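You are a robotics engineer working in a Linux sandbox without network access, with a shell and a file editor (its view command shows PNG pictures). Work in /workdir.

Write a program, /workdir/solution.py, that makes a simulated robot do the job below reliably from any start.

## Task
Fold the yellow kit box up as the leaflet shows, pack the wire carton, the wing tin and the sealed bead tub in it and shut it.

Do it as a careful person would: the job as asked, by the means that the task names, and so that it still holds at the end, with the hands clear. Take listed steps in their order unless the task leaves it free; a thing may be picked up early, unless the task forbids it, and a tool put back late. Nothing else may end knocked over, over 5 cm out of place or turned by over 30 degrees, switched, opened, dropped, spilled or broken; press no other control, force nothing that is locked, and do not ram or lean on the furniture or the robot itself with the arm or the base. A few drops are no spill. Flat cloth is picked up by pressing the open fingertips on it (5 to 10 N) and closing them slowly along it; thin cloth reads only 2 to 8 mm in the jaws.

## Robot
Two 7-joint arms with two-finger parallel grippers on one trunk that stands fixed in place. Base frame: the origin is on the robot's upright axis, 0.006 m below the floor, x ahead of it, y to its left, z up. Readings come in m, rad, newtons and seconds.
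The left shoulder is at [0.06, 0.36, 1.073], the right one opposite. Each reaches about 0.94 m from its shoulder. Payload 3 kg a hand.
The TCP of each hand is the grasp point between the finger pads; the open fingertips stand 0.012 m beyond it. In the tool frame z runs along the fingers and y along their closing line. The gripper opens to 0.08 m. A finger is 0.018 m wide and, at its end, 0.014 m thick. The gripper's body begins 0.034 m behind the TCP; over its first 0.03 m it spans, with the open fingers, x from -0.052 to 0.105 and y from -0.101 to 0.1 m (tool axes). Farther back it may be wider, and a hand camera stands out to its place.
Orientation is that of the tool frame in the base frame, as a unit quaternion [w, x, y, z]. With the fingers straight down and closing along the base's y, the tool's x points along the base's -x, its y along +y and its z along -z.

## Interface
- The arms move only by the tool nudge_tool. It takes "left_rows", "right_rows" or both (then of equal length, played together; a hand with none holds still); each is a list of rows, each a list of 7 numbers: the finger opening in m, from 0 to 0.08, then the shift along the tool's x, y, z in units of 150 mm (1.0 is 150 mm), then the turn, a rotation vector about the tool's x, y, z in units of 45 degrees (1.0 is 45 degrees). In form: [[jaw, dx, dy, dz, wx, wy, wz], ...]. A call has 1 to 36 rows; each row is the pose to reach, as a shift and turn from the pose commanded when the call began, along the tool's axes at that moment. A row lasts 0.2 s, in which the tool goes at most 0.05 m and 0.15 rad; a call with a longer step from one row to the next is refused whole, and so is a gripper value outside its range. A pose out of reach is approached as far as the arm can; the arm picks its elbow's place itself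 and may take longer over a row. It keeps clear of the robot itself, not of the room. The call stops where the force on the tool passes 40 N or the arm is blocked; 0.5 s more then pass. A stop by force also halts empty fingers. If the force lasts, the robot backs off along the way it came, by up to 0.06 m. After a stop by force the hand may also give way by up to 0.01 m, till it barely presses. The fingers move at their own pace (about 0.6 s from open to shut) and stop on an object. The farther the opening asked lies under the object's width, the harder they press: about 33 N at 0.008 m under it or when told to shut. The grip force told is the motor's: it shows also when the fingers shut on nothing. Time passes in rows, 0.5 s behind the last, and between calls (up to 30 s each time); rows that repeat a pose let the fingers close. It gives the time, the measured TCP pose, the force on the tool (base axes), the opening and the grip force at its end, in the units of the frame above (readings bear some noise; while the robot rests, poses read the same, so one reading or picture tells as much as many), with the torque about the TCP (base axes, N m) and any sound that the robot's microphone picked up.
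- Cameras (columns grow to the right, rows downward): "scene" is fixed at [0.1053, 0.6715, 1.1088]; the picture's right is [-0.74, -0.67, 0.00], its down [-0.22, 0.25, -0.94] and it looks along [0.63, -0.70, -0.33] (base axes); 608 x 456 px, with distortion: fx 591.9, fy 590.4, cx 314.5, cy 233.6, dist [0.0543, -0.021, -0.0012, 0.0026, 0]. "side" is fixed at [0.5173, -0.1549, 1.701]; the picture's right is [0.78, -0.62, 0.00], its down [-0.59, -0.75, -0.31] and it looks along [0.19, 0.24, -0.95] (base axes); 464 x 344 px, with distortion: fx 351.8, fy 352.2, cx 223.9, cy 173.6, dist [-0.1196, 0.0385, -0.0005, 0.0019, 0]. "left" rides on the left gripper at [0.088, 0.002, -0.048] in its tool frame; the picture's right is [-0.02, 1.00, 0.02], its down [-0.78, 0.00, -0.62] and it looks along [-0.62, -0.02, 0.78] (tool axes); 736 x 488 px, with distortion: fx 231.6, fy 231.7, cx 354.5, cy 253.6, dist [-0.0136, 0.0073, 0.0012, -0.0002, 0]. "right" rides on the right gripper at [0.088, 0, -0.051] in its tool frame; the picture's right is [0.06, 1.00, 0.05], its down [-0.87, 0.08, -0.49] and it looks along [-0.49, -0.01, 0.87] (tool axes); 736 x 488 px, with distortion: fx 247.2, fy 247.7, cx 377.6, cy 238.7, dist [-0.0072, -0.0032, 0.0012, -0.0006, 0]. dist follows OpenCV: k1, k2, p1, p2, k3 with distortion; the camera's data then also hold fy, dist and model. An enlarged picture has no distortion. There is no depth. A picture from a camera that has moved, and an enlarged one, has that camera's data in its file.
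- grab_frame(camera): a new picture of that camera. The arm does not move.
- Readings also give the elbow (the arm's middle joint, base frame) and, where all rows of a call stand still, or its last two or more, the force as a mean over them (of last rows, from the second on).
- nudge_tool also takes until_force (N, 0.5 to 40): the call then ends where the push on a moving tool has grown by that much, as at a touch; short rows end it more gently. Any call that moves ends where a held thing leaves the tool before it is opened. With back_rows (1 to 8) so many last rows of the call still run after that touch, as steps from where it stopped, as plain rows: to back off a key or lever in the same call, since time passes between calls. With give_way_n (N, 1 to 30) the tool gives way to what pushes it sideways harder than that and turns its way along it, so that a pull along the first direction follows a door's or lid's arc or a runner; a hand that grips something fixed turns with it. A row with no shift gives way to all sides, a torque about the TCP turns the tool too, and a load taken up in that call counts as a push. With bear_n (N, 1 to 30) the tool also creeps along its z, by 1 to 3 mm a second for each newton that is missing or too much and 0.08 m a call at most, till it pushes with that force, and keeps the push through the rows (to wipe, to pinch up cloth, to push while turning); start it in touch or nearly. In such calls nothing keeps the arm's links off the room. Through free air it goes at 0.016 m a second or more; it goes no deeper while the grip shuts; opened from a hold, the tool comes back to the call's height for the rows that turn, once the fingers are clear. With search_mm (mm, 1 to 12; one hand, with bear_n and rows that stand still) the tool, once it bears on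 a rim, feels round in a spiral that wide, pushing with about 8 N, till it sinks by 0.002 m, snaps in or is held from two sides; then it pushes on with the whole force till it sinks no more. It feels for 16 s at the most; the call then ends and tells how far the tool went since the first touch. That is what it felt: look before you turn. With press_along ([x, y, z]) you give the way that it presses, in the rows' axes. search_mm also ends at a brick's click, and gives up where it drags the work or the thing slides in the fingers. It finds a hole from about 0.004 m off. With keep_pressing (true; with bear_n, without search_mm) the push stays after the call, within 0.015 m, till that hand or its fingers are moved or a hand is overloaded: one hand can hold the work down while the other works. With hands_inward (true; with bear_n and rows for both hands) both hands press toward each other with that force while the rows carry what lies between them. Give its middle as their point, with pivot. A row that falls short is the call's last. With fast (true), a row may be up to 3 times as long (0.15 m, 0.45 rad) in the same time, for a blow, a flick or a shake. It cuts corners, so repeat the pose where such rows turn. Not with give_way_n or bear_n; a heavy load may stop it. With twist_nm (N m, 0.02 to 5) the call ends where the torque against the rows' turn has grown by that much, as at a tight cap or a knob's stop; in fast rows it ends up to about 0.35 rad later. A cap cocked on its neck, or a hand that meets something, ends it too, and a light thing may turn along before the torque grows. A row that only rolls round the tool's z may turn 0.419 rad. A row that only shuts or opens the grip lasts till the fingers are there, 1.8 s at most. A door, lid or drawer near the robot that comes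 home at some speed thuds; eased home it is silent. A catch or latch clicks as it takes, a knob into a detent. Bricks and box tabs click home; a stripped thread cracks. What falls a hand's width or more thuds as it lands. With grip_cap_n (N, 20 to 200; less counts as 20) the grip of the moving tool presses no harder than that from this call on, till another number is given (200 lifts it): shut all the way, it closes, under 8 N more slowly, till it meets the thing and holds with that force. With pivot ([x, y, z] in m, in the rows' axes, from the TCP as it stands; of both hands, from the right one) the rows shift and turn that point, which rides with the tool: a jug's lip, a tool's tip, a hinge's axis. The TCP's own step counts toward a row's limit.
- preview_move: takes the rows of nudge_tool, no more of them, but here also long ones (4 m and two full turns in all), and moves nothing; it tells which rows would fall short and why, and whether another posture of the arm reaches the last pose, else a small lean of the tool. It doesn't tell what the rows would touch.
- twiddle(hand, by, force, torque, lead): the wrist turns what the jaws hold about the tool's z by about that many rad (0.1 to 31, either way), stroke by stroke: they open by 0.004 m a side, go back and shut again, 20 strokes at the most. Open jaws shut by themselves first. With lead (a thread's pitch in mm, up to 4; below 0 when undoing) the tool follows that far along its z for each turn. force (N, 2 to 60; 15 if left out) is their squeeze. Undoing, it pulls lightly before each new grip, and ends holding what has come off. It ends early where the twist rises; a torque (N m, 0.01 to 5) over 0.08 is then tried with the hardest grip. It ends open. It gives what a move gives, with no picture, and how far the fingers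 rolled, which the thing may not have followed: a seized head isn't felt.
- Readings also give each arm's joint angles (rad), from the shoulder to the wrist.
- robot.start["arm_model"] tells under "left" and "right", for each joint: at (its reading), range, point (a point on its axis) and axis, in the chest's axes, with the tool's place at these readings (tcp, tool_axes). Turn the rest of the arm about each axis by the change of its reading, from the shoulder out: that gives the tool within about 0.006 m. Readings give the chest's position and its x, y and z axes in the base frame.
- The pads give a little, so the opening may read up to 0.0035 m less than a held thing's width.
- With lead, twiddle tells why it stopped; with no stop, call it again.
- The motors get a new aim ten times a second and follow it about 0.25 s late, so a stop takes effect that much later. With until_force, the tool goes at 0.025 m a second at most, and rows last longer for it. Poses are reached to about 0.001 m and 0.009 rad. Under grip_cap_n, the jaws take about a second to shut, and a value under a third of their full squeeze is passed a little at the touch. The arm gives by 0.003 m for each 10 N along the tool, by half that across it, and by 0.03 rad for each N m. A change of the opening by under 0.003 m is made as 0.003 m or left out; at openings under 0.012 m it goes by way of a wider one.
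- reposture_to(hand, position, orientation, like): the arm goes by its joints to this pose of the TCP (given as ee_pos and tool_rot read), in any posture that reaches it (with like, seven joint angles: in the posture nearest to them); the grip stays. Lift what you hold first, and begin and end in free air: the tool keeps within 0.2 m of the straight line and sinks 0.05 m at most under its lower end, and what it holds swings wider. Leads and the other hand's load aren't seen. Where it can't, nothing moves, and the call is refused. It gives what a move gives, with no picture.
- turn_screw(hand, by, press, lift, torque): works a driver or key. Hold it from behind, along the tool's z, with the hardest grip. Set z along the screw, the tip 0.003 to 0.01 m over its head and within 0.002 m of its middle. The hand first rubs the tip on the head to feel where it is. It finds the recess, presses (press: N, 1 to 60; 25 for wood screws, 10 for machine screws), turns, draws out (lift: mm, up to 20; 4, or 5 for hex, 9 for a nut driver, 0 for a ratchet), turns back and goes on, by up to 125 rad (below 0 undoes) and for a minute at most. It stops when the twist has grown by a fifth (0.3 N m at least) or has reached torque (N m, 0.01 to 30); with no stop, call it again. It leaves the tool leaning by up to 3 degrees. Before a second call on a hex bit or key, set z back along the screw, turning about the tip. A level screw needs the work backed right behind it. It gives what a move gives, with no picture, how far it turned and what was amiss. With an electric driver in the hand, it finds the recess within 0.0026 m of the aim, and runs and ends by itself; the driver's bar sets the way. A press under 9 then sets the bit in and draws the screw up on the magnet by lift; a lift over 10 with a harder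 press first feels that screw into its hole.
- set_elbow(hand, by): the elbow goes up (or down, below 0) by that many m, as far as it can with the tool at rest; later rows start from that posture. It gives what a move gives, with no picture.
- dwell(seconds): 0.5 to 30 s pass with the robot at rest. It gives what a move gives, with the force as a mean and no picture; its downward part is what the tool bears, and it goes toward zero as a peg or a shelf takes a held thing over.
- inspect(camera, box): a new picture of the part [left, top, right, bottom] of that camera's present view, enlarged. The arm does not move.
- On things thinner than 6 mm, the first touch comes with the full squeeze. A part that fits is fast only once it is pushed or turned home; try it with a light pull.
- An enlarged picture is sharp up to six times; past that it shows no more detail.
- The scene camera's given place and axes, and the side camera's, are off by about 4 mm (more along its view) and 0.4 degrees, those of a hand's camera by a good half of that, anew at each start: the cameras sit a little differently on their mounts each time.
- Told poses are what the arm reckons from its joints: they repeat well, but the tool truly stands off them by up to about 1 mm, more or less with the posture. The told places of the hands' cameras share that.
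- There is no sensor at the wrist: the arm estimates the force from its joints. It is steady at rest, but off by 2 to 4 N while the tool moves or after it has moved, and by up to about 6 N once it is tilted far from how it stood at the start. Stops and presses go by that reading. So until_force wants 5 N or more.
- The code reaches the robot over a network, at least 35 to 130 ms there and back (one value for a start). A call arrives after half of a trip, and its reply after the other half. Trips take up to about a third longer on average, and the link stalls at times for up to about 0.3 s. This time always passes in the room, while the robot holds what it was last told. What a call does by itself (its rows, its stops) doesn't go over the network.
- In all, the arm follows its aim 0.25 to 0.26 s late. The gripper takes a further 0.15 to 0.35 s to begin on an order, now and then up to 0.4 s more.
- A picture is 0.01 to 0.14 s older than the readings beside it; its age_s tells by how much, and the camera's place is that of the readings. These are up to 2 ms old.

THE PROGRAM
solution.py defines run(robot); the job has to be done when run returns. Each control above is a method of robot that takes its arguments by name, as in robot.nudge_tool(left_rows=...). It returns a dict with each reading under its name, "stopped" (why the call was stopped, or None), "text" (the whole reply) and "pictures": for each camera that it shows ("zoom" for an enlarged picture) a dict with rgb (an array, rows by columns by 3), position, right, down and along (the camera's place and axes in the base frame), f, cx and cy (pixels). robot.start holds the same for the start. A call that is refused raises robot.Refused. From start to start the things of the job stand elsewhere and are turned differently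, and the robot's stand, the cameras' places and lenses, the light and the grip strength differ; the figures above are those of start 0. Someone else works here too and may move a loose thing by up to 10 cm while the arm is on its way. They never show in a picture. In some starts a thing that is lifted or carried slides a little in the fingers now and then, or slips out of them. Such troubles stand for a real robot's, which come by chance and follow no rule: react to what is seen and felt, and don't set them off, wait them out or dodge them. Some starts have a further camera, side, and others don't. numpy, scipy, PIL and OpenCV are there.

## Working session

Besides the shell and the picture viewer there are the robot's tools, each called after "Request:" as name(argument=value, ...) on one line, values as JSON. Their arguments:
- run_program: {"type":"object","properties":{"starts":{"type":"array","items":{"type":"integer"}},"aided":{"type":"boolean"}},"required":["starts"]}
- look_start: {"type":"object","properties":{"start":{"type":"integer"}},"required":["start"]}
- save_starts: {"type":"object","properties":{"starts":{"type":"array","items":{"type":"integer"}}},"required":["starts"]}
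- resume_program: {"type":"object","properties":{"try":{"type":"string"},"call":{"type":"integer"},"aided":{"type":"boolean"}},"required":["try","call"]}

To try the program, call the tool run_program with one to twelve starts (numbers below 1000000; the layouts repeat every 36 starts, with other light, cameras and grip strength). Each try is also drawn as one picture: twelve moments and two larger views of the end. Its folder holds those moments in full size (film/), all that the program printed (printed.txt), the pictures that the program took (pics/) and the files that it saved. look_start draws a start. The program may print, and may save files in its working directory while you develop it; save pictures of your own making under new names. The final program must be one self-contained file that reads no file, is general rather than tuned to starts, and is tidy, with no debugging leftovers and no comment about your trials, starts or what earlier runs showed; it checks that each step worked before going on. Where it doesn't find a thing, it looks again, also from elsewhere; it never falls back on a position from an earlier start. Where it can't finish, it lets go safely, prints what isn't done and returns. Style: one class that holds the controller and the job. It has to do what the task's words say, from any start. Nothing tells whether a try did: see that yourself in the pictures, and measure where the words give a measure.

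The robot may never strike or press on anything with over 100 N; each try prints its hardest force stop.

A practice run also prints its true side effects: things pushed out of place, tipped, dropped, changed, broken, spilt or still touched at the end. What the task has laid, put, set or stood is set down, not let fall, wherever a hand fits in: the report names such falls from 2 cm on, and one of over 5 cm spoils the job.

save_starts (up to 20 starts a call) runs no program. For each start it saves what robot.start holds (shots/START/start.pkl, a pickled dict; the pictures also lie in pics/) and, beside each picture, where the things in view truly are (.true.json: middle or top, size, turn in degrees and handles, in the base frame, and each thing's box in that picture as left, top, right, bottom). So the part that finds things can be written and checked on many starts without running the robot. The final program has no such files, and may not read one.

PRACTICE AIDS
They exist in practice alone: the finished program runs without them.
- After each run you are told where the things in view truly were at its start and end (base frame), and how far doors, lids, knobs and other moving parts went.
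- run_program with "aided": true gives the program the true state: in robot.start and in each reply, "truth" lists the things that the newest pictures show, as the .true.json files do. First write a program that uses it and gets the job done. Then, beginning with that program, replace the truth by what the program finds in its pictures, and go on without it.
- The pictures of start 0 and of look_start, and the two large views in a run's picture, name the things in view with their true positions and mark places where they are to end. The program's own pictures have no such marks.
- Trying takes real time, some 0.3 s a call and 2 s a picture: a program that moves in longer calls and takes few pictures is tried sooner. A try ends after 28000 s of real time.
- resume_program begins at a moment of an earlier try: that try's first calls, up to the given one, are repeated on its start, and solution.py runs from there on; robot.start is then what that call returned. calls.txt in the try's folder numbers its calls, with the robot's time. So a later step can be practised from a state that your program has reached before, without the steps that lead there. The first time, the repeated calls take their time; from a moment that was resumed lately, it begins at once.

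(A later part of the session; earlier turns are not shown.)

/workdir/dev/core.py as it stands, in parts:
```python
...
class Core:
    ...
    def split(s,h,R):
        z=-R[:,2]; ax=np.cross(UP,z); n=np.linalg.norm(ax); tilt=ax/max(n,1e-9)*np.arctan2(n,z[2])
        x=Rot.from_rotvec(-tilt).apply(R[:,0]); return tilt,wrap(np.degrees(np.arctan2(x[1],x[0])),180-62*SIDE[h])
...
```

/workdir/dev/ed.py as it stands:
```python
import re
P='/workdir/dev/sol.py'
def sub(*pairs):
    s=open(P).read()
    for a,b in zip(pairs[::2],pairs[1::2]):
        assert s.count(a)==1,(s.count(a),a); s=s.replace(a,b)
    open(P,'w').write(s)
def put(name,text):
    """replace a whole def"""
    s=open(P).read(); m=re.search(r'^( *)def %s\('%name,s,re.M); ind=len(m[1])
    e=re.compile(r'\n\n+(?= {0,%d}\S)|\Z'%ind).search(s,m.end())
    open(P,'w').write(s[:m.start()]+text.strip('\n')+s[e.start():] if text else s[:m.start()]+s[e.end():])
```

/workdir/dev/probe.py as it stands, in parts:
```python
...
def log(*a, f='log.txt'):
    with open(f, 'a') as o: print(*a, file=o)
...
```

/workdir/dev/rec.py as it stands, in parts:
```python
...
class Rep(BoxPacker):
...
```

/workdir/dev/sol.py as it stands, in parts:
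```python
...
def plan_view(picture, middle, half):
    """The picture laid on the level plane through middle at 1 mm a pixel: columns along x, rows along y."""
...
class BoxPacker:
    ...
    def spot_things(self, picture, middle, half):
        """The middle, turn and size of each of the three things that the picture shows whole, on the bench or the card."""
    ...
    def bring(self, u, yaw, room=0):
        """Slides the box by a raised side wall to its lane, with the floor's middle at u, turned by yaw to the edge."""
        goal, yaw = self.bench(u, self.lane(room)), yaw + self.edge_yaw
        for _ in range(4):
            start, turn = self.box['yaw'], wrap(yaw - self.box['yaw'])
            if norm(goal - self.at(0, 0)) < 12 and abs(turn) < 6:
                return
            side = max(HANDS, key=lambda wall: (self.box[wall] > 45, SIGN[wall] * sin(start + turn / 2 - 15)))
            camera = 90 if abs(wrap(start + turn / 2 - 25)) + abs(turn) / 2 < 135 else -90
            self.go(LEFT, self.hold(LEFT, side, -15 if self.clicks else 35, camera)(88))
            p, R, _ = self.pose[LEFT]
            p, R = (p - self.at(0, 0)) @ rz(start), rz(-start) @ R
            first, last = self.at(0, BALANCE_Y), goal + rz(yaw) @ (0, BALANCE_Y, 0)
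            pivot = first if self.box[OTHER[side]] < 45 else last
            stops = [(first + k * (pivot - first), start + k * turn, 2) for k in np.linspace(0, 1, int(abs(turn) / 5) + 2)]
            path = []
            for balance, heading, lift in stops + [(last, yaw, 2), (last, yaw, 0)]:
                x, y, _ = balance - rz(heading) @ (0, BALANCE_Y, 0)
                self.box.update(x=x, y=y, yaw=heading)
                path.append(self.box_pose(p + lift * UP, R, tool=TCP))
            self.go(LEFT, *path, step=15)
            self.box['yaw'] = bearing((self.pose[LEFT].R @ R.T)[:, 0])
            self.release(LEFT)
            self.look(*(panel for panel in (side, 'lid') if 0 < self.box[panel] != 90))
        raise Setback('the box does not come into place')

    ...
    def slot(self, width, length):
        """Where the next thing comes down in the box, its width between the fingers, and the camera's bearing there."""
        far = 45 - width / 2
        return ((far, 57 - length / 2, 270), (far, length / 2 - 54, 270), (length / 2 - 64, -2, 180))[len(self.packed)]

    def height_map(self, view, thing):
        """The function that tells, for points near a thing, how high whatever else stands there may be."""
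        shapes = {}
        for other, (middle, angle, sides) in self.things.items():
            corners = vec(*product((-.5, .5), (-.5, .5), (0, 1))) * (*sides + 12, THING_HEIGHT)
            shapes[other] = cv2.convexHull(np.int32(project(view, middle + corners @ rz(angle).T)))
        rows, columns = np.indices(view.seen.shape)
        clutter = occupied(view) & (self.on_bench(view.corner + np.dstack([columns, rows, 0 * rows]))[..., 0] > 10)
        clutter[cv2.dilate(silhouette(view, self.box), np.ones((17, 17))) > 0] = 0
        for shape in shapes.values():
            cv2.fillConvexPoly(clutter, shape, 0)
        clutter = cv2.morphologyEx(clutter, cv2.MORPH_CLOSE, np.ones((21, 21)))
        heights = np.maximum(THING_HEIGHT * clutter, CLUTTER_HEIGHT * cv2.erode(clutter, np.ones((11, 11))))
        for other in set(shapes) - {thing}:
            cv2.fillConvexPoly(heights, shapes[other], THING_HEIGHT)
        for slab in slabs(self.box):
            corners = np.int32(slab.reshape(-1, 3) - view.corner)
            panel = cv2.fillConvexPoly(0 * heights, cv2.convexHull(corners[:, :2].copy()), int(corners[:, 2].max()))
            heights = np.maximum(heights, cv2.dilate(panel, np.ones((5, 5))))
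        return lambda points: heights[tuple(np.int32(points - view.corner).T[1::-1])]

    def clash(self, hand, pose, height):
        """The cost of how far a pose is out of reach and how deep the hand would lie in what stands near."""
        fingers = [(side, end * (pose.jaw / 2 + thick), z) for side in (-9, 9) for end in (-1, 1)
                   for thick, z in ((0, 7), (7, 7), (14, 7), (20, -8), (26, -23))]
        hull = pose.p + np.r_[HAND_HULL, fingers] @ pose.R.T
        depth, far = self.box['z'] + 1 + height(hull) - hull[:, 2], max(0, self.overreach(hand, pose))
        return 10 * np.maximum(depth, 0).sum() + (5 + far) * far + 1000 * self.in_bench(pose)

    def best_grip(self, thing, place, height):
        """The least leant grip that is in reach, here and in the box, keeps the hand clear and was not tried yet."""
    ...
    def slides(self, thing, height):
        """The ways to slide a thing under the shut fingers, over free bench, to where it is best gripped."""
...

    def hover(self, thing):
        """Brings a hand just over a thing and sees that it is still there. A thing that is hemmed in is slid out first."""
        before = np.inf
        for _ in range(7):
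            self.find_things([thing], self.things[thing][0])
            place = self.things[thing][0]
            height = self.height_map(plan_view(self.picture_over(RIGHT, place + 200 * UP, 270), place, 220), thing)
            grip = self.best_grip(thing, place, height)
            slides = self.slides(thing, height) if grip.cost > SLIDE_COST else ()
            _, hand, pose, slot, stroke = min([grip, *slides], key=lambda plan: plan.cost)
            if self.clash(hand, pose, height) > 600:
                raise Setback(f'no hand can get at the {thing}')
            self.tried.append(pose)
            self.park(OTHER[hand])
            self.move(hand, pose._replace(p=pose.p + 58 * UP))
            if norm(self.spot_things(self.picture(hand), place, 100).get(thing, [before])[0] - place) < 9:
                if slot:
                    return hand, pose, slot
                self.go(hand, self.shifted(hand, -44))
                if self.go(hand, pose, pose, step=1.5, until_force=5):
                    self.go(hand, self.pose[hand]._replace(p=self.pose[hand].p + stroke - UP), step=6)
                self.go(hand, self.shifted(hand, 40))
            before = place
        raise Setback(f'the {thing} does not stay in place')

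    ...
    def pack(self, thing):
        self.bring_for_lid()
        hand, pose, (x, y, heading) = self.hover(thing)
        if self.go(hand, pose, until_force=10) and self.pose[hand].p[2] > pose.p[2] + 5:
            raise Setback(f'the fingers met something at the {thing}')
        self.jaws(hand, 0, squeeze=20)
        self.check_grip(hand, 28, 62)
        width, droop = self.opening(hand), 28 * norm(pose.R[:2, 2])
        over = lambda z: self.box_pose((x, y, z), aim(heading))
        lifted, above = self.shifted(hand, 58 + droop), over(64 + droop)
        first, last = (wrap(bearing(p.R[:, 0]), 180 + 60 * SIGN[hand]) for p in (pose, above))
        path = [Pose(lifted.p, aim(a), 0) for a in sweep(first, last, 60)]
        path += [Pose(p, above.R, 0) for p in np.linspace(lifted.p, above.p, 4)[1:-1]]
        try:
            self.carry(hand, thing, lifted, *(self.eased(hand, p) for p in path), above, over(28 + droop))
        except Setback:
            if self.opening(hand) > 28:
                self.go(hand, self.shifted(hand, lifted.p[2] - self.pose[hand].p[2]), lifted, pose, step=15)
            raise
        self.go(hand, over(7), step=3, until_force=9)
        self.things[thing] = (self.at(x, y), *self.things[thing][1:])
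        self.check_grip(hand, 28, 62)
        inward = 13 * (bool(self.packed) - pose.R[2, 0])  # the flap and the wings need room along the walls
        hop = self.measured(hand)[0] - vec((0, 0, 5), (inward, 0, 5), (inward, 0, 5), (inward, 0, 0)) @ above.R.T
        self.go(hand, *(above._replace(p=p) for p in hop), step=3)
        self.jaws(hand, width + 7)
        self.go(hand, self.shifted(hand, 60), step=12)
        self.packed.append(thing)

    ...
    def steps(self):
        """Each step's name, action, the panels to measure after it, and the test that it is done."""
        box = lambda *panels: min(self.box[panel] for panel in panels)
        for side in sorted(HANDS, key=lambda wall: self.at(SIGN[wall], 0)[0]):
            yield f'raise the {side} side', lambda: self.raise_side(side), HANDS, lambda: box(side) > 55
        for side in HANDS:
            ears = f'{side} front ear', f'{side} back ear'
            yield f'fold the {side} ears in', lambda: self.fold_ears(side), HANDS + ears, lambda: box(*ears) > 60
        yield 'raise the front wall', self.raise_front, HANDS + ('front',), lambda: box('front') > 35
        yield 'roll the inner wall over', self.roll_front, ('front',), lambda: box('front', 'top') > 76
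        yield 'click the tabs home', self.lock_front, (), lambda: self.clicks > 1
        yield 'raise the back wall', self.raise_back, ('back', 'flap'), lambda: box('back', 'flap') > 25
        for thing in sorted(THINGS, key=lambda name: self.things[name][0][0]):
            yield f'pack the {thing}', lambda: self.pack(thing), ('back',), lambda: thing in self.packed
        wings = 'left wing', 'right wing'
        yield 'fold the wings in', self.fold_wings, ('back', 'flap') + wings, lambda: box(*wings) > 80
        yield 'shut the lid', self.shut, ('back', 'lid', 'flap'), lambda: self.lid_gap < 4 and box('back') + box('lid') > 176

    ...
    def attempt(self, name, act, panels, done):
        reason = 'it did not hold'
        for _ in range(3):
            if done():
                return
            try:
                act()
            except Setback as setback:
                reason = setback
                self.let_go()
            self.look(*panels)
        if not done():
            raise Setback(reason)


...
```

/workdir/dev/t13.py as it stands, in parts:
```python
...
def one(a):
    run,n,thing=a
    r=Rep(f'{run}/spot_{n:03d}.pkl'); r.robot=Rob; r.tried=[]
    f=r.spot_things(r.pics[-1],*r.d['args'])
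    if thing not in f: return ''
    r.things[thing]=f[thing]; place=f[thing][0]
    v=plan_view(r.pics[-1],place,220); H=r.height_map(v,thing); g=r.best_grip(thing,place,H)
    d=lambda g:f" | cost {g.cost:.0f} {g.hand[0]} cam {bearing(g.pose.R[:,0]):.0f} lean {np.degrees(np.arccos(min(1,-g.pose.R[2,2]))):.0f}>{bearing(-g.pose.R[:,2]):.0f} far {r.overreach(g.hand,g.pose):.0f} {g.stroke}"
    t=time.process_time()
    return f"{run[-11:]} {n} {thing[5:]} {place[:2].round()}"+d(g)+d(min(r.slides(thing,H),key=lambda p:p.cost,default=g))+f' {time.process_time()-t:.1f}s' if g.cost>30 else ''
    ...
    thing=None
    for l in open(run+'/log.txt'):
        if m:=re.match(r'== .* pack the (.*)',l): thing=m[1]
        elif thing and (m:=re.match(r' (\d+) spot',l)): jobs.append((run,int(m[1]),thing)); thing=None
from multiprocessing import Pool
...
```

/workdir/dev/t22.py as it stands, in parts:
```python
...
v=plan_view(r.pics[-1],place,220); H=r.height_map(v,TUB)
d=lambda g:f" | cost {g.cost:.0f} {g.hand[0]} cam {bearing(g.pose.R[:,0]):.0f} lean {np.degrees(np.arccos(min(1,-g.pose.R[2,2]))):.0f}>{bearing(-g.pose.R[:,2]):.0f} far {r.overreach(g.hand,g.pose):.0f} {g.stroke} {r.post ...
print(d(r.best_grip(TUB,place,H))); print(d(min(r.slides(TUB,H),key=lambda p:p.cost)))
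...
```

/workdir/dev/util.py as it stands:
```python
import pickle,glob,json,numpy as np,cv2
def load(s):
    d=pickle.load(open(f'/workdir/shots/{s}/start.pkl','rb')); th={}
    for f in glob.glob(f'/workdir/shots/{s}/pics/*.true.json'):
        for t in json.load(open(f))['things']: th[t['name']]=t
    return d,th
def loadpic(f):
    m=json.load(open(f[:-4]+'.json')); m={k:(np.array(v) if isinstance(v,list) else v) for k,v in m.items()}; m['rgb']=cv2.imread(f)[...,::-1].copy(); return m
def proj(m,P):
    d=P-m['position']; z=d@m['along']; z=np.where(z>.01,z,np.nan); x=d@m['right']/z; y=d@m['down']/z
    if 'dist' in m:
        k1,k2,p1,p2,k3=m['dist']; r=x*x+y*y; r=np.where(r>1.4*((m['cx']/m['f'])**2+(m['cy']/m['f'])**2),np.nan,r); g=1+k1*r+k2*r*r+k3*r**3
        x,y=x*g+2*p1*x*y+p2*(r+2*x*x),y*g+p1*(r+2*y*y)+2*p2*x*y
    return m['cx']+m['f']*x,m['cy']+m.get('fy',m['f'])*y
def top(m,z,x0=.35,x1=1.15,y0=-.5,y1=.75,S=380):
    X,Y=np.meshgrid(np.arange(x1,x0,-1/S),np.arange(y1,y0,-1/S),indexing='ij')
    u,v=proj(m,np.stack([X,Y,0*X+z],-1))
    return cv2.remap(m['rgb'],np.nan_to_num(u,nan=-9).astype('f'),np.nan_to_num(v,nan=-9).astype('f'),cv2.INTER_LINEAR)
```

View /workdir/pics/m.png

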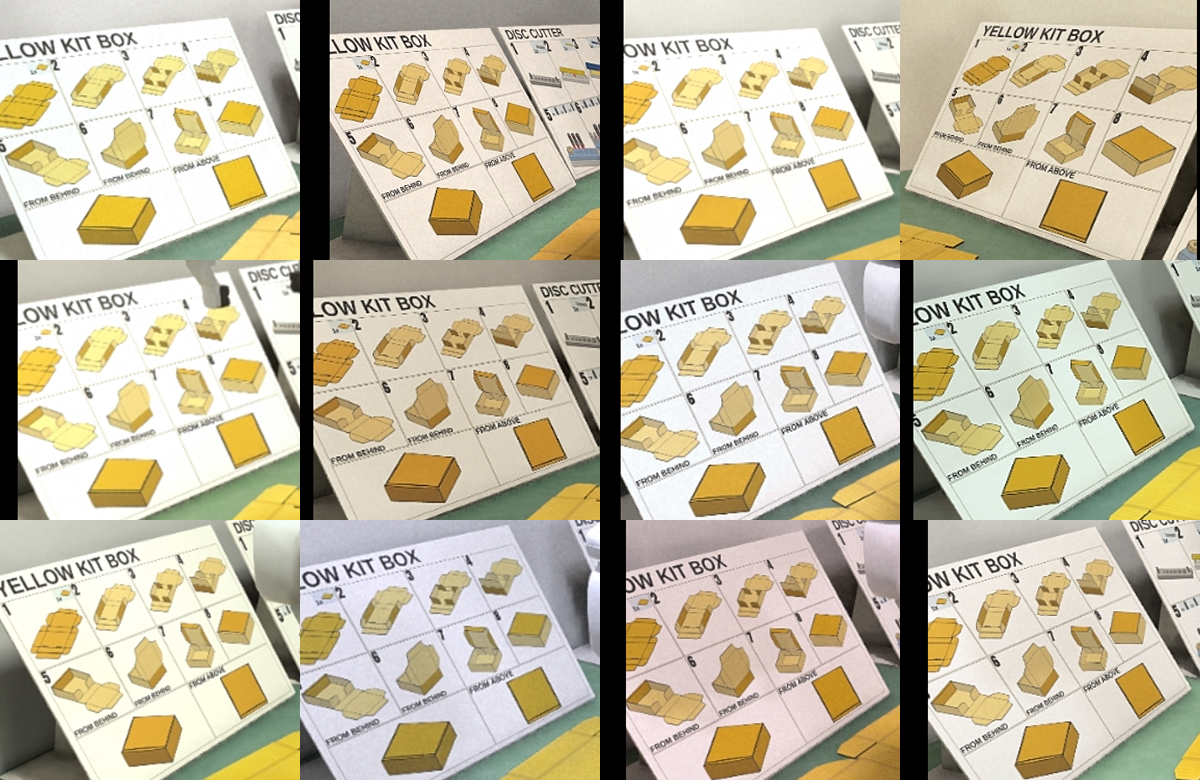

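```bash
cd /workdir/dev && cat > t35.py <<'EOF'
"""grip cost: listed order vs nearest first"""
from rec import *
import re,inspect,textwrap
from util import load
class Rob: start=load(16)[0]
src=textwrap.dedent(inspect.getsource(BoxPacker.height_map)).replace('set(shapes) - {thing}','set(shapes) - {thing, *self.packed}'); exec(src); Rep.height_map=height_map
def one(a):
    run,n=a
    r=Rep(f'{run}/spot_{n:03d}.pkl'); r.robot=Rob; r.tried=[]; r.things.update(r.spot_things(r.pics[-1],r.d['args'][0],300)); out=[]
    near=sorted(THINGS,key=lambda t:r.things[t][0][0])
    for thing in THINGS:
        res=[]
        for order in (near,list(THINGS)):
            r.packed=order[:order.index(thing)]; place=r.things[thing][0]
            H=r.height_map(plan_view(r.pics[-1],place,220),thing); g=r.best_grip(thing,place,H)
            b=min([g,*(r.slides(thing,H) if g.cost>60 else ())],key=lambda p:p.cost)
            res.append((b.cost,f"{g.cost:.0f}"+(f"s{b.cost:.0f}" if b is not g else '')))
        if abs(res[0][0]-res[1][0])>8: out.append(f'{thing[5:]} {res[0][1]}>{res[1][1]}')
    s=int(run.split('start')[1]); return s%36,s,out
jobs=[]
for run in sorted(glob.glob('/workdir/runs/08[034]_*')+glob.glob('/workdir/runs/066_start7')):
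    thing=None
    for l in open(run+'/log.txt'):
        if m:=re.match(r'== .* pack the (.*)',l): thing=m[1]
        elif thing and (m:=re.match(r' (\d+) spot',l)): jobs.append((run,int(m[1]))); break
from multiprocessing import Pool
print(len(jobs))
for x in sorted(Pool(2).map(one,jobs)): print(*x)
EOF
time python3 t35.py
```

```text
24
0 144 []
1 181 ['carton 4>173s82']
2 146 ['carton 4>22']
3 183 []
4 148 []
5 149 []
6 186 []
7 7 []
7 151 []
8 188 []
9 153 ['carton 5>265s89']
10 46 []
11 47 ['carton 4>24']
12 48 []
13 49 ['carton 4>22', 'tin 37>66s60']
14 50 []
15 51 []
16 52 []
16 196 []
17 53 []
18 54 ['carton 41>105', 'tub 22>4']
18 90 []
19 55 []
19 199 []
real	0m15.416s
user	0m28.656s
sys	0m0.472s
```

```bash
cd /workdir/dev && python3 - <<'EOF'
from ed import *
sub('''    def hover(self, thing):
        """Brings a hand just over a thing and sees that it is still there. A thing that is hemmed in is slid out first."""
''','''    def hover(self, thing, later=()):
        """Brings a hand just over a thing and sees that it is still there.

        A thing that is hemmed in is slid out first. If a later thing bars even that, that one is taken instead.
        """
''','''            if self.clash(hand, pose, height) > 600:
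''','''            clash = self.clash(hand, pose, height)
            for other in later:
                if clash > 150 and norm(self.things[other][0] - place) < 120:
                    return self.hover(other)
            if clash > 600:
''','''                    return hand, pose, slot
''','''                    return thing, hand, pose, slot
''','''        hand, pose, (x, y, heading) = self.hover(thing)
''','''        later = [other for other in THINGS if other not in (thing, *self.packed)]
        thing, hand, pose, (x, y, heading) = self.hover(thing, later)
''','''for thing in sorted(THINGS, key=lambda name: self.things[name][0][0]):''','''for thing in THINGS:''',
'''(far, length / 2 - 54, 270), (length / 2 - 64, -2, 180)''','''(far, length / 2 - 54, 270), (length / 2 - 62, -2, 180)''',
'''inward = 13 * (''','''inward = 11 * (''',
'''        for _ in range(3):
            if done():''','''        for _ in range(4):
            if done():''')
EOF
grep -n "def hover" -A34 sol.py | head -40; cp sol.py sol_085.py; ./B
```

```text
878:    def hover(self, thing, later=()):
879-        """Brings a hand just over a thing and sees that it is still there.
880-
881-        A thing that is hemmed in is slid out first. If a later thing bars even that, that one is taken instead.
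882-        """
883-        before = np.inf
884-        for _ in range(7):
885-            self.find_things([thing], self.things[thing][0])
886-            place = self.things[thing][0]
887-            height = self.height_map(plan_view(self.picture_over(RIGHT, place + 200 * UP, 270), place, 220), thing)
888-            grip = self.best_grip(thing, place, height)
889-            slides = self.slides(thing, height) if grip.cost > SLIDE_COST else ()
890-            _, hand, pose, slot, stroke = min([grip, *slides], key=lambda plan: plan.cost)
891-            clash = self.clash(hand, pose, height)
892-            for other in later:
893-                if clash > 150 and norm(self.things[other][0] - place) < 120:
894-                    return self.hover(other)
895-            if clash > 600:
896-                raise Setback(f'no hand can get at the {thing}')
897-            self.tried.append(pose)
898-            self.park(OTHER[hand])
899-            self.move(hand, pose._replace(p=pose.p + 58 * UP))
900-            if norm(self.spot_things(self.picture(hand), place, 100).get(thing, [before])[0] - place) < 9:
901-                if slot:
902-                    return thing, hand, pose, slot
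903-                self.go(hand, self.shifted(hand, -44))
904-                if self.go(hand, pose, pose, step=1.5, until_force=5):
905-                    self.go(hand, self.pose[hand]._replace(p=self.pose[hand].p + stroke - UP), step=6)
906-                self.go(hand, self.shifted(hand, 40))
907-            before = place
908-        raise Setback(f'the {thing} does not stay in place')
909-
910-    def carry(self, hand, thing, *path):
911-        """Moves a held thing and feels that it is still there. If it is gone, it is to be looked for under the hand."""
912-        for pose in path:
```

Request:
run_program(starts=[217,218,225,227,229,234], aided=true)

```text
start 217: the program ran to its end; ended at 1316 s after 668 calls; force stops 0; side effects: none; picture: runs/085_start217/film.png
truly, at the start (base frame, m): yellow kit box middle [0.721, 0.296, 0.743], turned -4.0 degrees; wire carton middle [0.768, 0.046, 0.751], turned -94.0 degrees; yellow kit box inside top [0.721, 0.298, 0.745], turned -4.0 degrees; wing tin middle [0.652, 0.069, 0.75], turned 55.0 degrees; sealed bead tub middle [0.643, -0.022, 0.752], turned 75.0 degrees; round punch middle [0.669, -0.119, 0.77], turned -69.0 degrees; round punch middle [0.71, -0.103, 0.77], turned -69.0 degrees; round punch middle [0.751, -0.087, 0.77], turned -69.0 degrees; yellow kit box left back ear middle [0.63, 0.397, 0.743], turned to 0.0 degrees (shut 90.0, open 0.0); yellow kit box left side middle [0.622, 0.304, 0.743], turned to -0.0 degrees (shut 90.0, open 0.0); round punch middle [0.792, -0.071, 0.77], turned -69.0 degrees; punch stand middle [0.772, -0.079, 0.749], turned -69.0 degrees; yellow kit box left lid wing middle [0.646, 0.488, 0.743], turned to 0.0 degrees (shut 90.0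, open 0.0); yellow kit box left front ear middle [0.615, 0.207, 0.743], turned to -0.0 degrees (shut 90.0, open 0.0); yellow kit box inner wall middle [0.71, 0.151, 0.743], turned to 0.0 degrees (shut 90.0, open 0.0); round punch middle [0.833, -0.055, 0.77], turned -69.0 degrees
truly, at the end (base frame, m): yellow kit box middle [0.642, 0.199, 0.743], turned 61.0 degrees; yellow kit box inside top [0.641, 0.2, 0.745], turned 61.0 degrees; yellow kit box right lid wing middle [0.673, 0.264, 0.771], turned to 91.2 degrees (shut 90.0, open 0.0); yellow kit box right side middle [0.68, 0.266, 0.766], turned to 89.3 degrees (shut 90.0, open 0.0); yellow kit box lid middle [0.636, 0.203, 0.788], turned to 93.4 degrees (shut 90.0, open 0.0); yellow kit box wall top middle [0.702, 0.166, 0.789], turned to 80.9 degrees (shut 90.0, open 0.0); yellow kit box lid flap middle [0.695, 0.17, 0.769], turned to 86.2 degrees (shut 90.0, open 0.0); yellow kit box inner wall middle [0.699, 0.167, 0.767], turned to 98.1 degrees (shut 90.0, open 0.0); yellow kit box front wall middle [0.705, 0.164, 0.766], turned to 89.4 degrees (shut 90.0, open 0.0); yellow kit box back wall middle [0.579, 0.235, 0.766], turned to 87.2 degrees (shut 90.0, open 0.0); yellow kit box left lid wing middle [0.604, 0.139, 0.771], turned to 93.1 degrees (shut 90.0, open 0.0); yellow kit box left side middle [0.605, 0.133, 0.766], turned to 90.3 degrees (shut 90.0, open 0.0); box leaflet middle [1.008, 0.32, 0.874], turned -88.0 degrees; round punch middle [0.669, -0.119, 0.77], turned -69.0 degrees; guide plate middle [0.677, -0.342, 0.749], turned -80.0 degrees; round punch middle [0.71, -0.103, 0.77], turned -69.0 degrees
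truly, parts that move: yellow kit box left back ear turns from 90 (shut) to 0 (open) degrees: 0 at the start, 0 to 156.8 on the way, 89.4 at the end; yellow kit box left side turns from 90 (shut) to 0 (open) degrees: -0 at the start, -0 to 119.8 on the way, 90.3 at the end; yellow kit box left lid wing turns from 90 (shut) to 0 (open) degrees: 0 at the start, -1.9 to 157.3 on the way, 93.1 at the end; yellow kit box left front ear turns from 90 (shut) to 0 (open) degrees: -0 at the start, -0 to 146.2 on the way, 89.6 at the end; yellow kit box inner wall turns from 90 (shut) to 0 (open) degrees: 0 at the start, -0.9 to 108.6 on the way, 98.1 at the end; yellow kit box back wall turns from 90 (shut) to 0 (open) degrees: -0 at the start, -0.8 to 90.6 on the way, 87.2 at the end; yellow kit box right back ear turns from 90 (shut) to 0 (open) degrees: 0 at the start, 0 to 157.9 on the way, 89.5 at the end; yellow kit box right side turns from 90 (shut) to 0 (open) degrees: -0 at the start, -0 to 133.2 on the way, 89.3 at the end

start 218: the program ran to its end; ended at 1096 s after 547 calls; force stops 0; side effects: none; picture: runs/085_start218/film.png
truly, at the start (base frame, m): yellow kit box middle [0.691, -0.034, 0.744], turned -5.0 degrees; wire carton middle [0.772, -0.261, 0.753], turned -17.0 degrees; yellow kit box inside top [0.691, -0.032, 0.746], turned -5.0 degrees; wing tin middle [0.693, -0.245, 0.752], turned -92.0 degrees; sealed bead tub middle [0.607, -0.247, 0.752], turned -4.0 degrees; round punch middle [0.565, -0.339, 0.775], turned -97.0 degrees; round punch middle [0.613, -0.344, 0.775], turned -97.0 degrees; round punch middle [0.662, -0.35, 0.775], turned -97.0 degrees; guide plate middle [0.568, -0.519, 0.75], turned -103.0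 degrees; yellow kit box lid middle [0.708, 0.149, 0.744], turned to 0.0 degrees (shut 90.0, open 0.0); yellow kit box back wall middle [0.7, 0.06, 0.744], turned to -0.0 degrees (shut 90.0, open 0.0); yellow kit box left lid wing middle [0.62, 0.16, 0.744], turned to 0.0 degrees (shut 90.0, open 0.0); round punch middle [0.71, -0.355, 0.775], turned -97.0 degrees; yellow kit box left back ear middle [0.601, 0.069, 0.744], turned to 0.0 degrees (shut 90.0, open 0.0); punch stand middle [0.686, -0.353, 0.751], turned -97.0 degrees; yellow kit box lid flap middle [0.716, 0.233, 0.744], turned to 0.0 degrees (shut 90.0, open 0.0)
truly, at the end (base frame, m): yellow kit box middle [0.618, 0.012, 0.744], turned 61.0 degrees; yellow kit box inside top [0.617, 0.013, 0.746], turned 61.0 degrees; yellow kit box right lid wing middle [0.649, 0.077, 0.772], turned to 91.0 degrees (shut 90.0, open 0.0); yellow kit box right side middle [0.655, 0.079, 0.767], turned to 89.2 degrees (shut 90.0, open 0.0); yellow kit box right back ear middle [0.583, 0.09, 0.767], turned to 89.5 degrees (shut 90.0, open 0.0); yellow kit box lid middle [0.612, 0.015, 0.789], turned to 93.1 degrees (shut 90.0, open 0.0); yellow kit box wall top middle [0.678, -0.021, 0.79], turned to 81.5 degrees (shut 90.0, open 0.0); yellow kit box lid flap middle [0.671, -0.017, 0.77], turned to 86.4 degrees (shut 90.0, open 0.0); yellow kit box inner wall middle [0.675, -0.019, 0.768], turned to 97.5 degrees (shut 90.0, open 0.0); yellow kit box front wall middle [0.681, -0.022, 0.767], turned to 89.4 degrees (shut 90.0, open 0.0); yellow kit box back wall middle [0.554, 0.047, 0.767], turned to 87.2 degrees (shut 90.0, open 0.0); yellow kit box left lid wing middle [0.58, -0.048, 0.772], turned to 93.8 degrees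 (shut 90.0, open 0.0); yellow kit box left side middle [0.582, -0.055, 0.767], turned to 90.1 degrees (shut 90.0, open 0.0); round punch middle [0.565, -0.339, 0.775], turned -97.0 degrees; round punch middle [0.613, -0.344, 0.775], turned -97.0 degrees; round punch middle [0.662, -0.35, 0.775], turned -97.0 degrees
truly, parts that move: yellow kit box lid turns from 90 (shut) to 0 (open) degrees: 0 at the start, -2.4 to 93.1 on the way, 93.1 at the end; yellow kit box back wall turns from 90 (shut) to 0 (open) degrees: -0 at the start, -1.4 to 90.7 on the way, 87.2 at the end; yellow kit box left lid wing turns from 90 (shut) to 0 (open) degrees: 0 at the start, -1.1 to 158.4 on the way, 93.8 at the end; yellow kit box left back ear turns from 90 (shut) to 0 (open) degrees: 0 at the start, 0 to 158.5 on the way, 89.4 at the end; yellow kit box lid flap turns from 90 (shut) to 0 (open) degrees: 0 at the start, -2.1 to 91.3 on the way, 86.4 at the end; yellow kit box right side turns from 90 (shut) to 0 (open) degrees: -0 at the start, -0 to 132.8 on the way, 89.2 at the end; yellow kit box right back ear turns from 90 (shut) to 0 (open) degrees: 0 at the start, 0 to 160.1 on the way, 89.5 at the end; yellow kit box left side turns from 90 (shut) to 0 (open) degrees: -0 at the start, -0 to 120.2 on the way, 90.1 at the end

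start 225: the program ran to its end; ended at 1138 s after 561 calls; force stops 0; side effects: none; picture: runs/085_start225/film.png
truly, at the start (base frame, m): yellow kit box middle [0.67, 0.113, 0.744], turned 28.0 degrees; wire carton middle [0.778, -0.162, 0.752], turned -167.0 degrees; yellow kit box inside top [0.669, 0.115, 0.746], turned 28.0 degrees; wing tin middle [0.572, -0.126, 0.751], turned -108.0 degrees; sealed bead tub middle [0.71, -0.147, 0.754], turned 173.0 degrees; yellow kit box left lid wing middle [0.504, 0.235, 0.744], turned to 0.0 degrees (shut 90.0, open 0.0); yellow kit box lid middle [0.583, 0.275, 0.744], turned to -0.0 degrees (shut 90.0, open 0.0); yellow kit box left back ear middle [0.539, 0.149, 0.744], turned to 0.0 degrees (shut 90.0, open 0.0); yellow kit box back wall middle [0.626, 0.196, 0.744], turned to -0.0 degrees (shut 90.0, open 0.0); yellow kit box lid flap middle [0.543, 0.349, 0.744], turned to 0.0 degrees (shut 90.0, open 0.0); yellow kit box right lid wing middle [0.66, 0.319, 0.744], turned to 0.0 degrees (shut 90.0, open 0.0); yellow kit box left side middle [0.583, 0.066, 0.744], turned to 0.0 degrees (shut 90.0, open 0.0); round punch middle [0.586, -0.235, 0.774], turned -89.0 degrees; yellow kit box right back ear middle [0.713, 0.243, 0.744], turned to 0.0 degrees (shut 90.0, open 0.0); round punch middle [0.634, -0.235, 0.774], turned -89.0 degrees; yellow kit box right side middle [0.758, 0.16, 0.744], turned to -0.0 degrees (shut 90.0, open 0.0)
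truly, at the end (base frame, m): yellow kit box inside top [0.616, 0.032, 0.746], turned 61.0 degrees; yellow kit box right side middle [0.655, 0.098, 0.767], turned to 89.2 degrees (shut 90.0, open 0.0); yellow kit box right lid wing middle [0.648, 0.094, 0.772], turned to 95.7 degrees (shut 90.0, open 0.0); yellow kit box lid middle [0.611, 0.034, 0.789], turned to 93.2 degrees (shut 90.0, open 0.0); yellow kit box wall top middle [0.677, -0.003, 0.79], turned to 82.1 degrees (shut 90.0, open 0.0); yellow kit box lid flap middle [0.67, 0.001, 0.77], turned to 86.3 degrees (shut 90.0, open 0.0); yellow kit box inner wall middle [0.674, -0.001, 0.768], turned to 96.9 degrees (shut 90.0, open 0.0); yellow kit box front wall middle [0.68, -0.004, 0.767], turned to 89.4 degrees (shut 90.0, open 0.0); yellow kit box back wall middle [0.554, 0.066, 0.767], turned to 87.2 degrees (shut 90.0, open 0.0); yellow kit box left lid wing middle [0.579, -0.029, 0.772], turned to 93.6 degrees (shut 90.0, open 0.0); yellow kit box left side middle [0.58, -0.036, 0.767], turned to 89.6 degrees (shut 90.0, open 0.0); box leaflet middle [0.938, 0.22, 0.876], turned -87.0 degrees; round punch middle [0.586, -0.235, 0.774], turned -89.0 degrees; round punch middle [0.634, -0.235, 0.774], turned -89.0 degrees; guide plate middle [0.592, -0.434, 0.75], turned -78.0 degrees; round punch middle [0.682, -0.234, 0.774], turned -89.0 degrees
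truly, parts that move: yellow kit box left lid wing turns from 90 (shut) to 0 (open) degrees: 0 at the start, -1.4 to 160.4 on the way, 93.6 at the end; yellow kit box lid turns from 90 (shut) to 0 (open) degrees: -0 at the start, -2.5 to 93.2 on the way, 93.2 at the end; yellow kit box left back ear turns from 90 (shut) to 0 (open) degrees: 0 at the start, 0 to 157.8 on the way, 89.4 at the end; yellow kit box back wall turns from 90 (shut) to 0 (open) degrees: -0 at the start, -1.3 to 90.7 on the way, 87.2 at the end; yellow kit box lid flap turns from 90 (shut) to 0 (open) degrees: 0 at the start, -2.9 to 91.4 on the way, 86.3 at the end; yellow kit box right lid wing turns from 90 (shut) to 0 (open) degrees: 0 at the start, 0 to 161.8 on the way, 95.7 at the end; yellow kit box left side turns from 90 (shut) to 0 (open) degrees: 0 at the start, 0 to 120.1 on the way, 89.6 at the end; yellow kit box right back ear turns from 90 (shut) to 0 (open) degrees: 0 at the start, 0 to 160.2 on the way, 89.5 at the end

start 227: the program ran to its end; ended at 1107 s after 544 calls; force stops 0; side effects: none; picture: runs/085_start227/film.png
truly, at the start (base frame, m): yellow kit box middle [0.707, 0.1, 0.747], turned 5.0 degrees; wire carton middle [0.788, -0.16, 0.754], turned 170.0 degrees; yellow kit box inside top [0.707, 0.101, 0.749], turned 5.0 degrees; wing tin middle [0.584, -0.142, 0.754], turned 83.0 degrees; sealed bead tub middle [0.717, -0.126, 0.756], turned 153.0 degrees; yellow kit box left back ear middle [0.601, 0.185, 0.747], turned to 0.0 degrees (shut 90.0, open 0.0); yellow kit box left side middle [0.608, 0.091, 0.747], turned to -0.0 degrees (shut 90.0, open 0.0); yellow kit box left lid wing middle [0.603, 0.277, 0.747], turned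 to 0.0 degrees (shut 90.0, open 0.0); yellow kit box back wall middle [0.699, 0.194, 0.747], turned to -0.0 degrees (shut 90.0, open 0.0); yellow kit box left front ear middle [0.617, -0.005, 0.747], turned to -0.0 degrees (shut 90.0, open 0.0); round punch middle [0.6, -0.243, 0.774], turned -91.0 degrees; yellow kit box lid middle [0.692, 0.282, 0.747], turned to 0.0 degrees (shut 90.0, open 0.0); round punch middle [0.644, -0.243, 0.774], turned -91.0 degrees; yellow kit box front wall middle [0.715, 0.006, 0.747], turned to -0.0 degrees (shut 90.0, open 0.0); round punch middle [0.688, -0.244, 0.774], turned -91.0 degrees; yellow kit box wall top middle [0.718, -0.02, 0.747], turned to -0.0 degrees (shut 90.0, open 0.0)
truly, at the end (base frame, m): yellow kit box middle [0.615, 0.023, 0.747], turned 61.0 degrees; yellow kit box inside top [0.614, 0.023, 0.749], turned 61.0 degrees; yellow kit box right side middle [0.653, 0.09, 0.77], turned to 89.3 degrees (shut 90.0, open 0.0); yellow kit box right lid wing middle [0.646, 0.086, 0.774], turned to 96.9 degrees (shut 90.0, open 0.0); yellow kit box lid middle [0.609, 0.026, 0.791], turned to 93.5 degrees (shut 90.0, open 0.0); yellow kit box wall top middle [0.675, -0.011, 0.793], turned to 81.8 degrees (shut 90.0, open 0.0); yellow kit box lid flap middle [0.668, -0.007, 0.772], turned to 86.0 degrees (shut 90.0, open 0.0); yellow kit box inner wall middle [0.672, -0.009, 0.771], turned to 97.2 degrees (shut 90.0, open 0.0); yellow kit box front wall middle [0.678, -0.012, 0.77], turned to 89.4 degrees (shut 90.0, open 0.0); yellow kit box back wall middle [0.552, 0.058, 0.77], turned to 87.3 degrees (shut 90.0, open 0.0); yellow kit box left side middle [0.578, -0.044, 0.77], turned to 91.2 degrees (shut 90.0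, open 0.0); round punch middle [0.6, -0.243, 0.774], turned -91.0 degrees; round punch middle [0.644, -0.243, 0.774], turned -91.0 degrees; box leaflet middle [0.984, 0.117, 0.878], turned -88.0 degrees; guide plate middle [0.608, -0.428, 0.752], turned -86.0 degrees; round punch middle [0.688, -0.244, 0.774], turned -91.0 degrees
truly, parts that move: yellow kit box left back ear turns from 90 (shut) to 0 (open) degrees: 0 at the start, 0 to 154.7 on the way, 89.4 at the end; yellow kit box left side turns from 90 (shut) to 0 (open) degrees: -0 at the start, -0 to 119.6 on the way, 91.2 at the end; yellow kit box left lid wing turns from 90 (shut) to 0 (open) degrees: 0 at the start, -1.8 to 160.7 on the way, 95.6 at the end; yellow kit box back wall turns from 90 (shut) to 0 (open) degrees: -0 at the start, -1.1 to 90.6 on the way, 87.3 at the end; yellow kit box left front ear turns from 90 (shut) to 0 (open) degrees: -0 at the start, -0 to 146 on the way, 89.6 at the end; yellow kit box lid turns from 90 (shut) to 0 (open) degrees: 0 at the start, -2.5 to 93.5 on the way, 93.5 at the end; yellow kit box front wall turns from 90 (shut) to 0 (open) degrees: -0 at the start, -0.1 to 91.1 on the way, 89.4 at the end; yellow kit box wall top turns from 90 (shut) to 0 (open) degrees: -0 at the start, -0.3 to 98.1 on the way, 81.8 at the end

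start 229: the program ran to its end; ended at 1205 s after 577 calls; force stops 0; side effects: none; picture: runs/085_start229/film.png
truly, at the start (base frame, m): yellow kit box middle [0.716, 0.116, 0.746], turned -2.0 degrees; wire carton middle [0.7, -0.095, 0.753], turned -11.0 degrees; yellow kit box inside top [0.716, 0.118, 0.748], turned -2.0 degrees; wing tin middle [0.632, -0.086, 0.753], turned 69.0 degrees; sealed bead tub middle [0.567, -0.045, 0.754], turned 80.0 degrees; round punch middle [0.595, -0.181, 0.773], turned -97.0 degrees; round punch middle [0.638, -0.186, 0.773], turned -97.0 degrees; guide plate middle [0.571, -0.331, 0.752], turned -113.0 degrees; round punch middle [0.682, -0.191, 0.773], turned -97.0 degrees; yellow kit box left back ear middle [0.621, 0.214, 0.746], turned to 0.0 degrees (shut 90.0, open 0.0); punch stand middle [0.704, -0.194, 0.752], turned -97.0 degrees; round punch middle [0.726, -0.197, 0.773], turned -97.0 degrees; yellow kit box left side middle [0.617, 0.12, 0.746], turned to -0.0 degrees (shut 90.0, open 0.0); yellow kit box left lid wing middle [0.635, 0.306, 0.746], turned to 0.0 degrees (shut 90.0, open 0.0); yellow kit box back wall middle [0.72, 0.21, 0.746], turned to -0.0 degrees (shut 90.0, open 0.0); cutter die middle [0.695, -0.351, 0.77], turned -95.0 degrees
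truly, at the end (base frame, m): yellow kit box middle [0.622, 0.083, 0.746], turned 60.0 degrees; yellow kit box inside top [0.621, 0.084, 0.748], turned 60.0 degrees; yellow kit box right lid wing middle [0.654, 0.148, 0.773], turned to 90.7 degrees (shut 90.0, open 0.0); yellow kit box right side middle [0.66, 0.15, 0.769], turned to 89.3 degrees (shut 90.0, open 0.0); yellow kit box right back ear middle [0.588, 0.162, 0.769], turned to 89.5 degrees (shut 90.0, open 0.0); yellow kit box lid middle [0.616, 0.087, 0.79], turned to 93.5 degrees (shut 90.0, open 0.0); yellow kit box wall top middle [0.682, 0.049, 0.792], turned to 81.5 degrees (shut 90.0, open 0.0); yellow kit box lid flap middle [0.675, 0.053, 0.771], turned to 86.1 degrees (shut 90.0, open 0.0); yellow kit box inner wall middle [0.679, 0.051, 0.77], turned to 97.5 degrees (shut 90.0, open 0.0); yellow kit box front wall middle [0.685, 0.048, 0.769], turned to 89.4 degrees (shut 90.0, open 0.0); yellow kit box back wall middle [0.559, 0.119, 0.769], turned to 87.2 degrees (shut 90.0, open 0.0); yellow kit box left side middle [0.585, 0.017, 0.769], turned to 90.9 degrees (shut 90.0, open 0.0); guide plate middle [0.571, -0.331, 0.752], turned -113.0 degrees; round punch middle [0.595, -0.181, 0.773], turned -97.0 degrees; round punch middle [0.638, -0.186, 0.773], turned -97.0 degrees; box leaflet middle [0.993, 0.206, 0.877], turned -102.0 degrees
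truly, parts that move: yellow kit box left back ear turns from 90 (shut) to 0 (open) degrees: 0 at the start, 0 to 156.8 on the way, 89.4 at the end; yellow kit box left side turns from 90 (shut) to 0 (open) degrees: -0 at the start, -0 to 119.5 on the way, 90.9 at the end; yellow kit box left lid wing turns from 90 (shut) to 0 (open) degrees: 0 at the start, -2 to 156.1 on the way, 94.2 at the end; yellow kit box back wall turns from 90 (shut) to 0 (open) degrees: -0 at the start, -0.9 to 90.7 on the way, 87.2 at the end; yellow kit box right side turns from 90 (shut) to 0 (open) degrees: -0 at the start, -0 to 134.1 on the way, 89.3 at the end; yellow kit box right back ear turns from 90 (shut) to 0 (open) degrees: 0 at the start, 0 to 160.8 on the way, 89.5 at the end; yellow kit box front wall turns from 90 (shut) to 0 (open) degrees: -0 at the start, -0.1 to 91.1 on the way, 89.4 at the end; yellow kit box lid turns from 90 (shut) to 0 (open) degrees: 0 at the start, -2.6 to 93.5 on the way, 93.5 at the end

start 234: the program ran to its end; ended at 1134 s after 560 calls; force stops 0; side effects: none; picture: runs/085_start234/film.png
truly, at the start (base frame, m): yellow kit box middle [0.677, -0.111, 0.737], turned 12.0 degrees; wire carton middle [0.822, -0.301, 0.745], turned 165.0 degrees; yellow kit box inside top [0.677, -0.109, 0.739], turned 12.0 degrees; wing tin middle [0.548, -0.238, 0.744], turned -90.0 degrees; sealed bead tub middle [0.751, -0.293, 0.745], turned -23.0 degrees; round punch middle [0.588, -0.35, 0.766], turned -96.0 degrees; yellow kit box back wall middle [0.657, -0.019, 0.737], turned to -0.0 degrees (shut 90.0, open 0.0); guide plate middle [0.602, -0.533, 0.743], turned -79.0 degrees; yellow kit box left back ear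 middle [0.56, -0.041, 0.737], turned to 0.0 degrees (shut 90.0, open 0.0); yellow kit box lid middle [0.638, 0.068, 0.737], turned to -0.0 degrees (shut 90.0, open 0.0); yellow kit box left lid wing middle [0.55, 0.052, 0.737], turned to 0.0 degrees (shut 90.0, open 0.0); round punch middle [0.634, -0.355, 0.766], turned -96.0 degrees; yellow kit box left side middle [0.58, -0.132, 0.737], turned to 0.0 degrees (shut 90.0, open 0.0); yellow kit box right lid wing middle [0.724, 0.09, 0.737], turned to 0.0 degrees (shut 90.0, open 0.0); yellow kit box right back ear middle [0.754, 0.002, 0.737], turned to 0.0 degrees (shut 90.0, open 0.0); yellow kit box lid flap middle [0.619, 0.15, 0.737], turned to 0.0 degrees (shut 90.0, open 0.0)
truly, at the end (base frame, m): yellow kit box middle [0.629, 0.012, 0.737], turned 61.0 degrees; yellow kit box inside top [0.628, 0.012, 0.739], turned 61.0 degrees; yellow kit box right side middle [0.666, 0.079, 0.76], turned to 89.3 degrees (shut 90.0, open 0.0); yellow kit box right lid wing middle [0.659, 0.076, 0.765], turned to 94.5 degrees (shut 90.0, open 0.0); yellow kit box right back ear middle [0.594, 0.09, 0.76], turned to 89.4 degrees (shut 90.0, open 0.0); yellow kit box lid middle [0.623, 0.015, 0.781], turned to 93.5 degrees (shut 90.0, open 0.0); yellow kit box wall top middle [0.689, -0.021, 0.783], turned to 81.5 degrees (shut 90.0, open 0.0); yellow kit box inner wall middle [0.686, -0.02, 0.761], turned to 97.5 degrees (shut 90.0, open 0.0); yellow kit box front wall middle [0.692, -0.023, 0.76], turned to 89.4 degrees (shut 90.0, open 0.0); yellow kit box back wall middle [0.565, 0.047, 0.76], turned to 87.2 degrees (shut 90.0, open 0.0); yellow kit box left lid wing middle [0.59, -0.05, 0.765], turned to 88.9 degrees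 (shut 90.0, open 0.0); yellow kit box left side middle [0.592, -0.056, 0.76], turned to 89.7 degrees (shut 90.0, open 0.0); round punch middle [0.588, -0.35, 0.766], turned -96.0 degrees; round punch middle [0.634, -0.355, 0.766], turned -96.0 degrees; round punch middle [0.681, -0.36, 0.766], turned -96.0 degrees; box leaflet middle [0.979, -0.006, 0.869], turned -87.0 degrees
truly, parts that move: yellow kit box back wall turns from 90 (shut) to 0 (open) degrees: -0 at the start, -1.5 to 90.7 on the way, 87.2 at the end; yellow kit box left back ear turns from 90 (shut) to 0 (open) degrees: 0 at the start, 0 to 157.1 on the way, 89.4 at the end; yellow kit box lid turns from 90 (shut) to 0 (open) degrees: -0 at the start, -2.5 to 93.5 on the way, 93.5 at the end; yellow kit box left lid wing turns from 90 (shut) to 0 (open) degrees: 0 at the start, -1.2 to 170.5 on the way, 88.9 at the end; yellow kit box left side turns from 90 (shut) to 0 (open) degrees: 0 at the start, 0 to 119.8 on the way, 89.7 at the end; yellow kit box right lid wing turns from 90 (shut) to 0 (open) degrees: 0 at the start, 0 to 161.4 on the way, 94.5 at the end; yellow kit box right back ear turns from 90 (shut) to 0 (open) degrees: 0 at the start, 0 to 162.2 on the way, 89.4 at the end; yellow kit box lid flap turns from 90 (shut) to 0 (open) degrees: 0 at the start, -2.3 to 91.4 on the way, 86.1 at the end
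```

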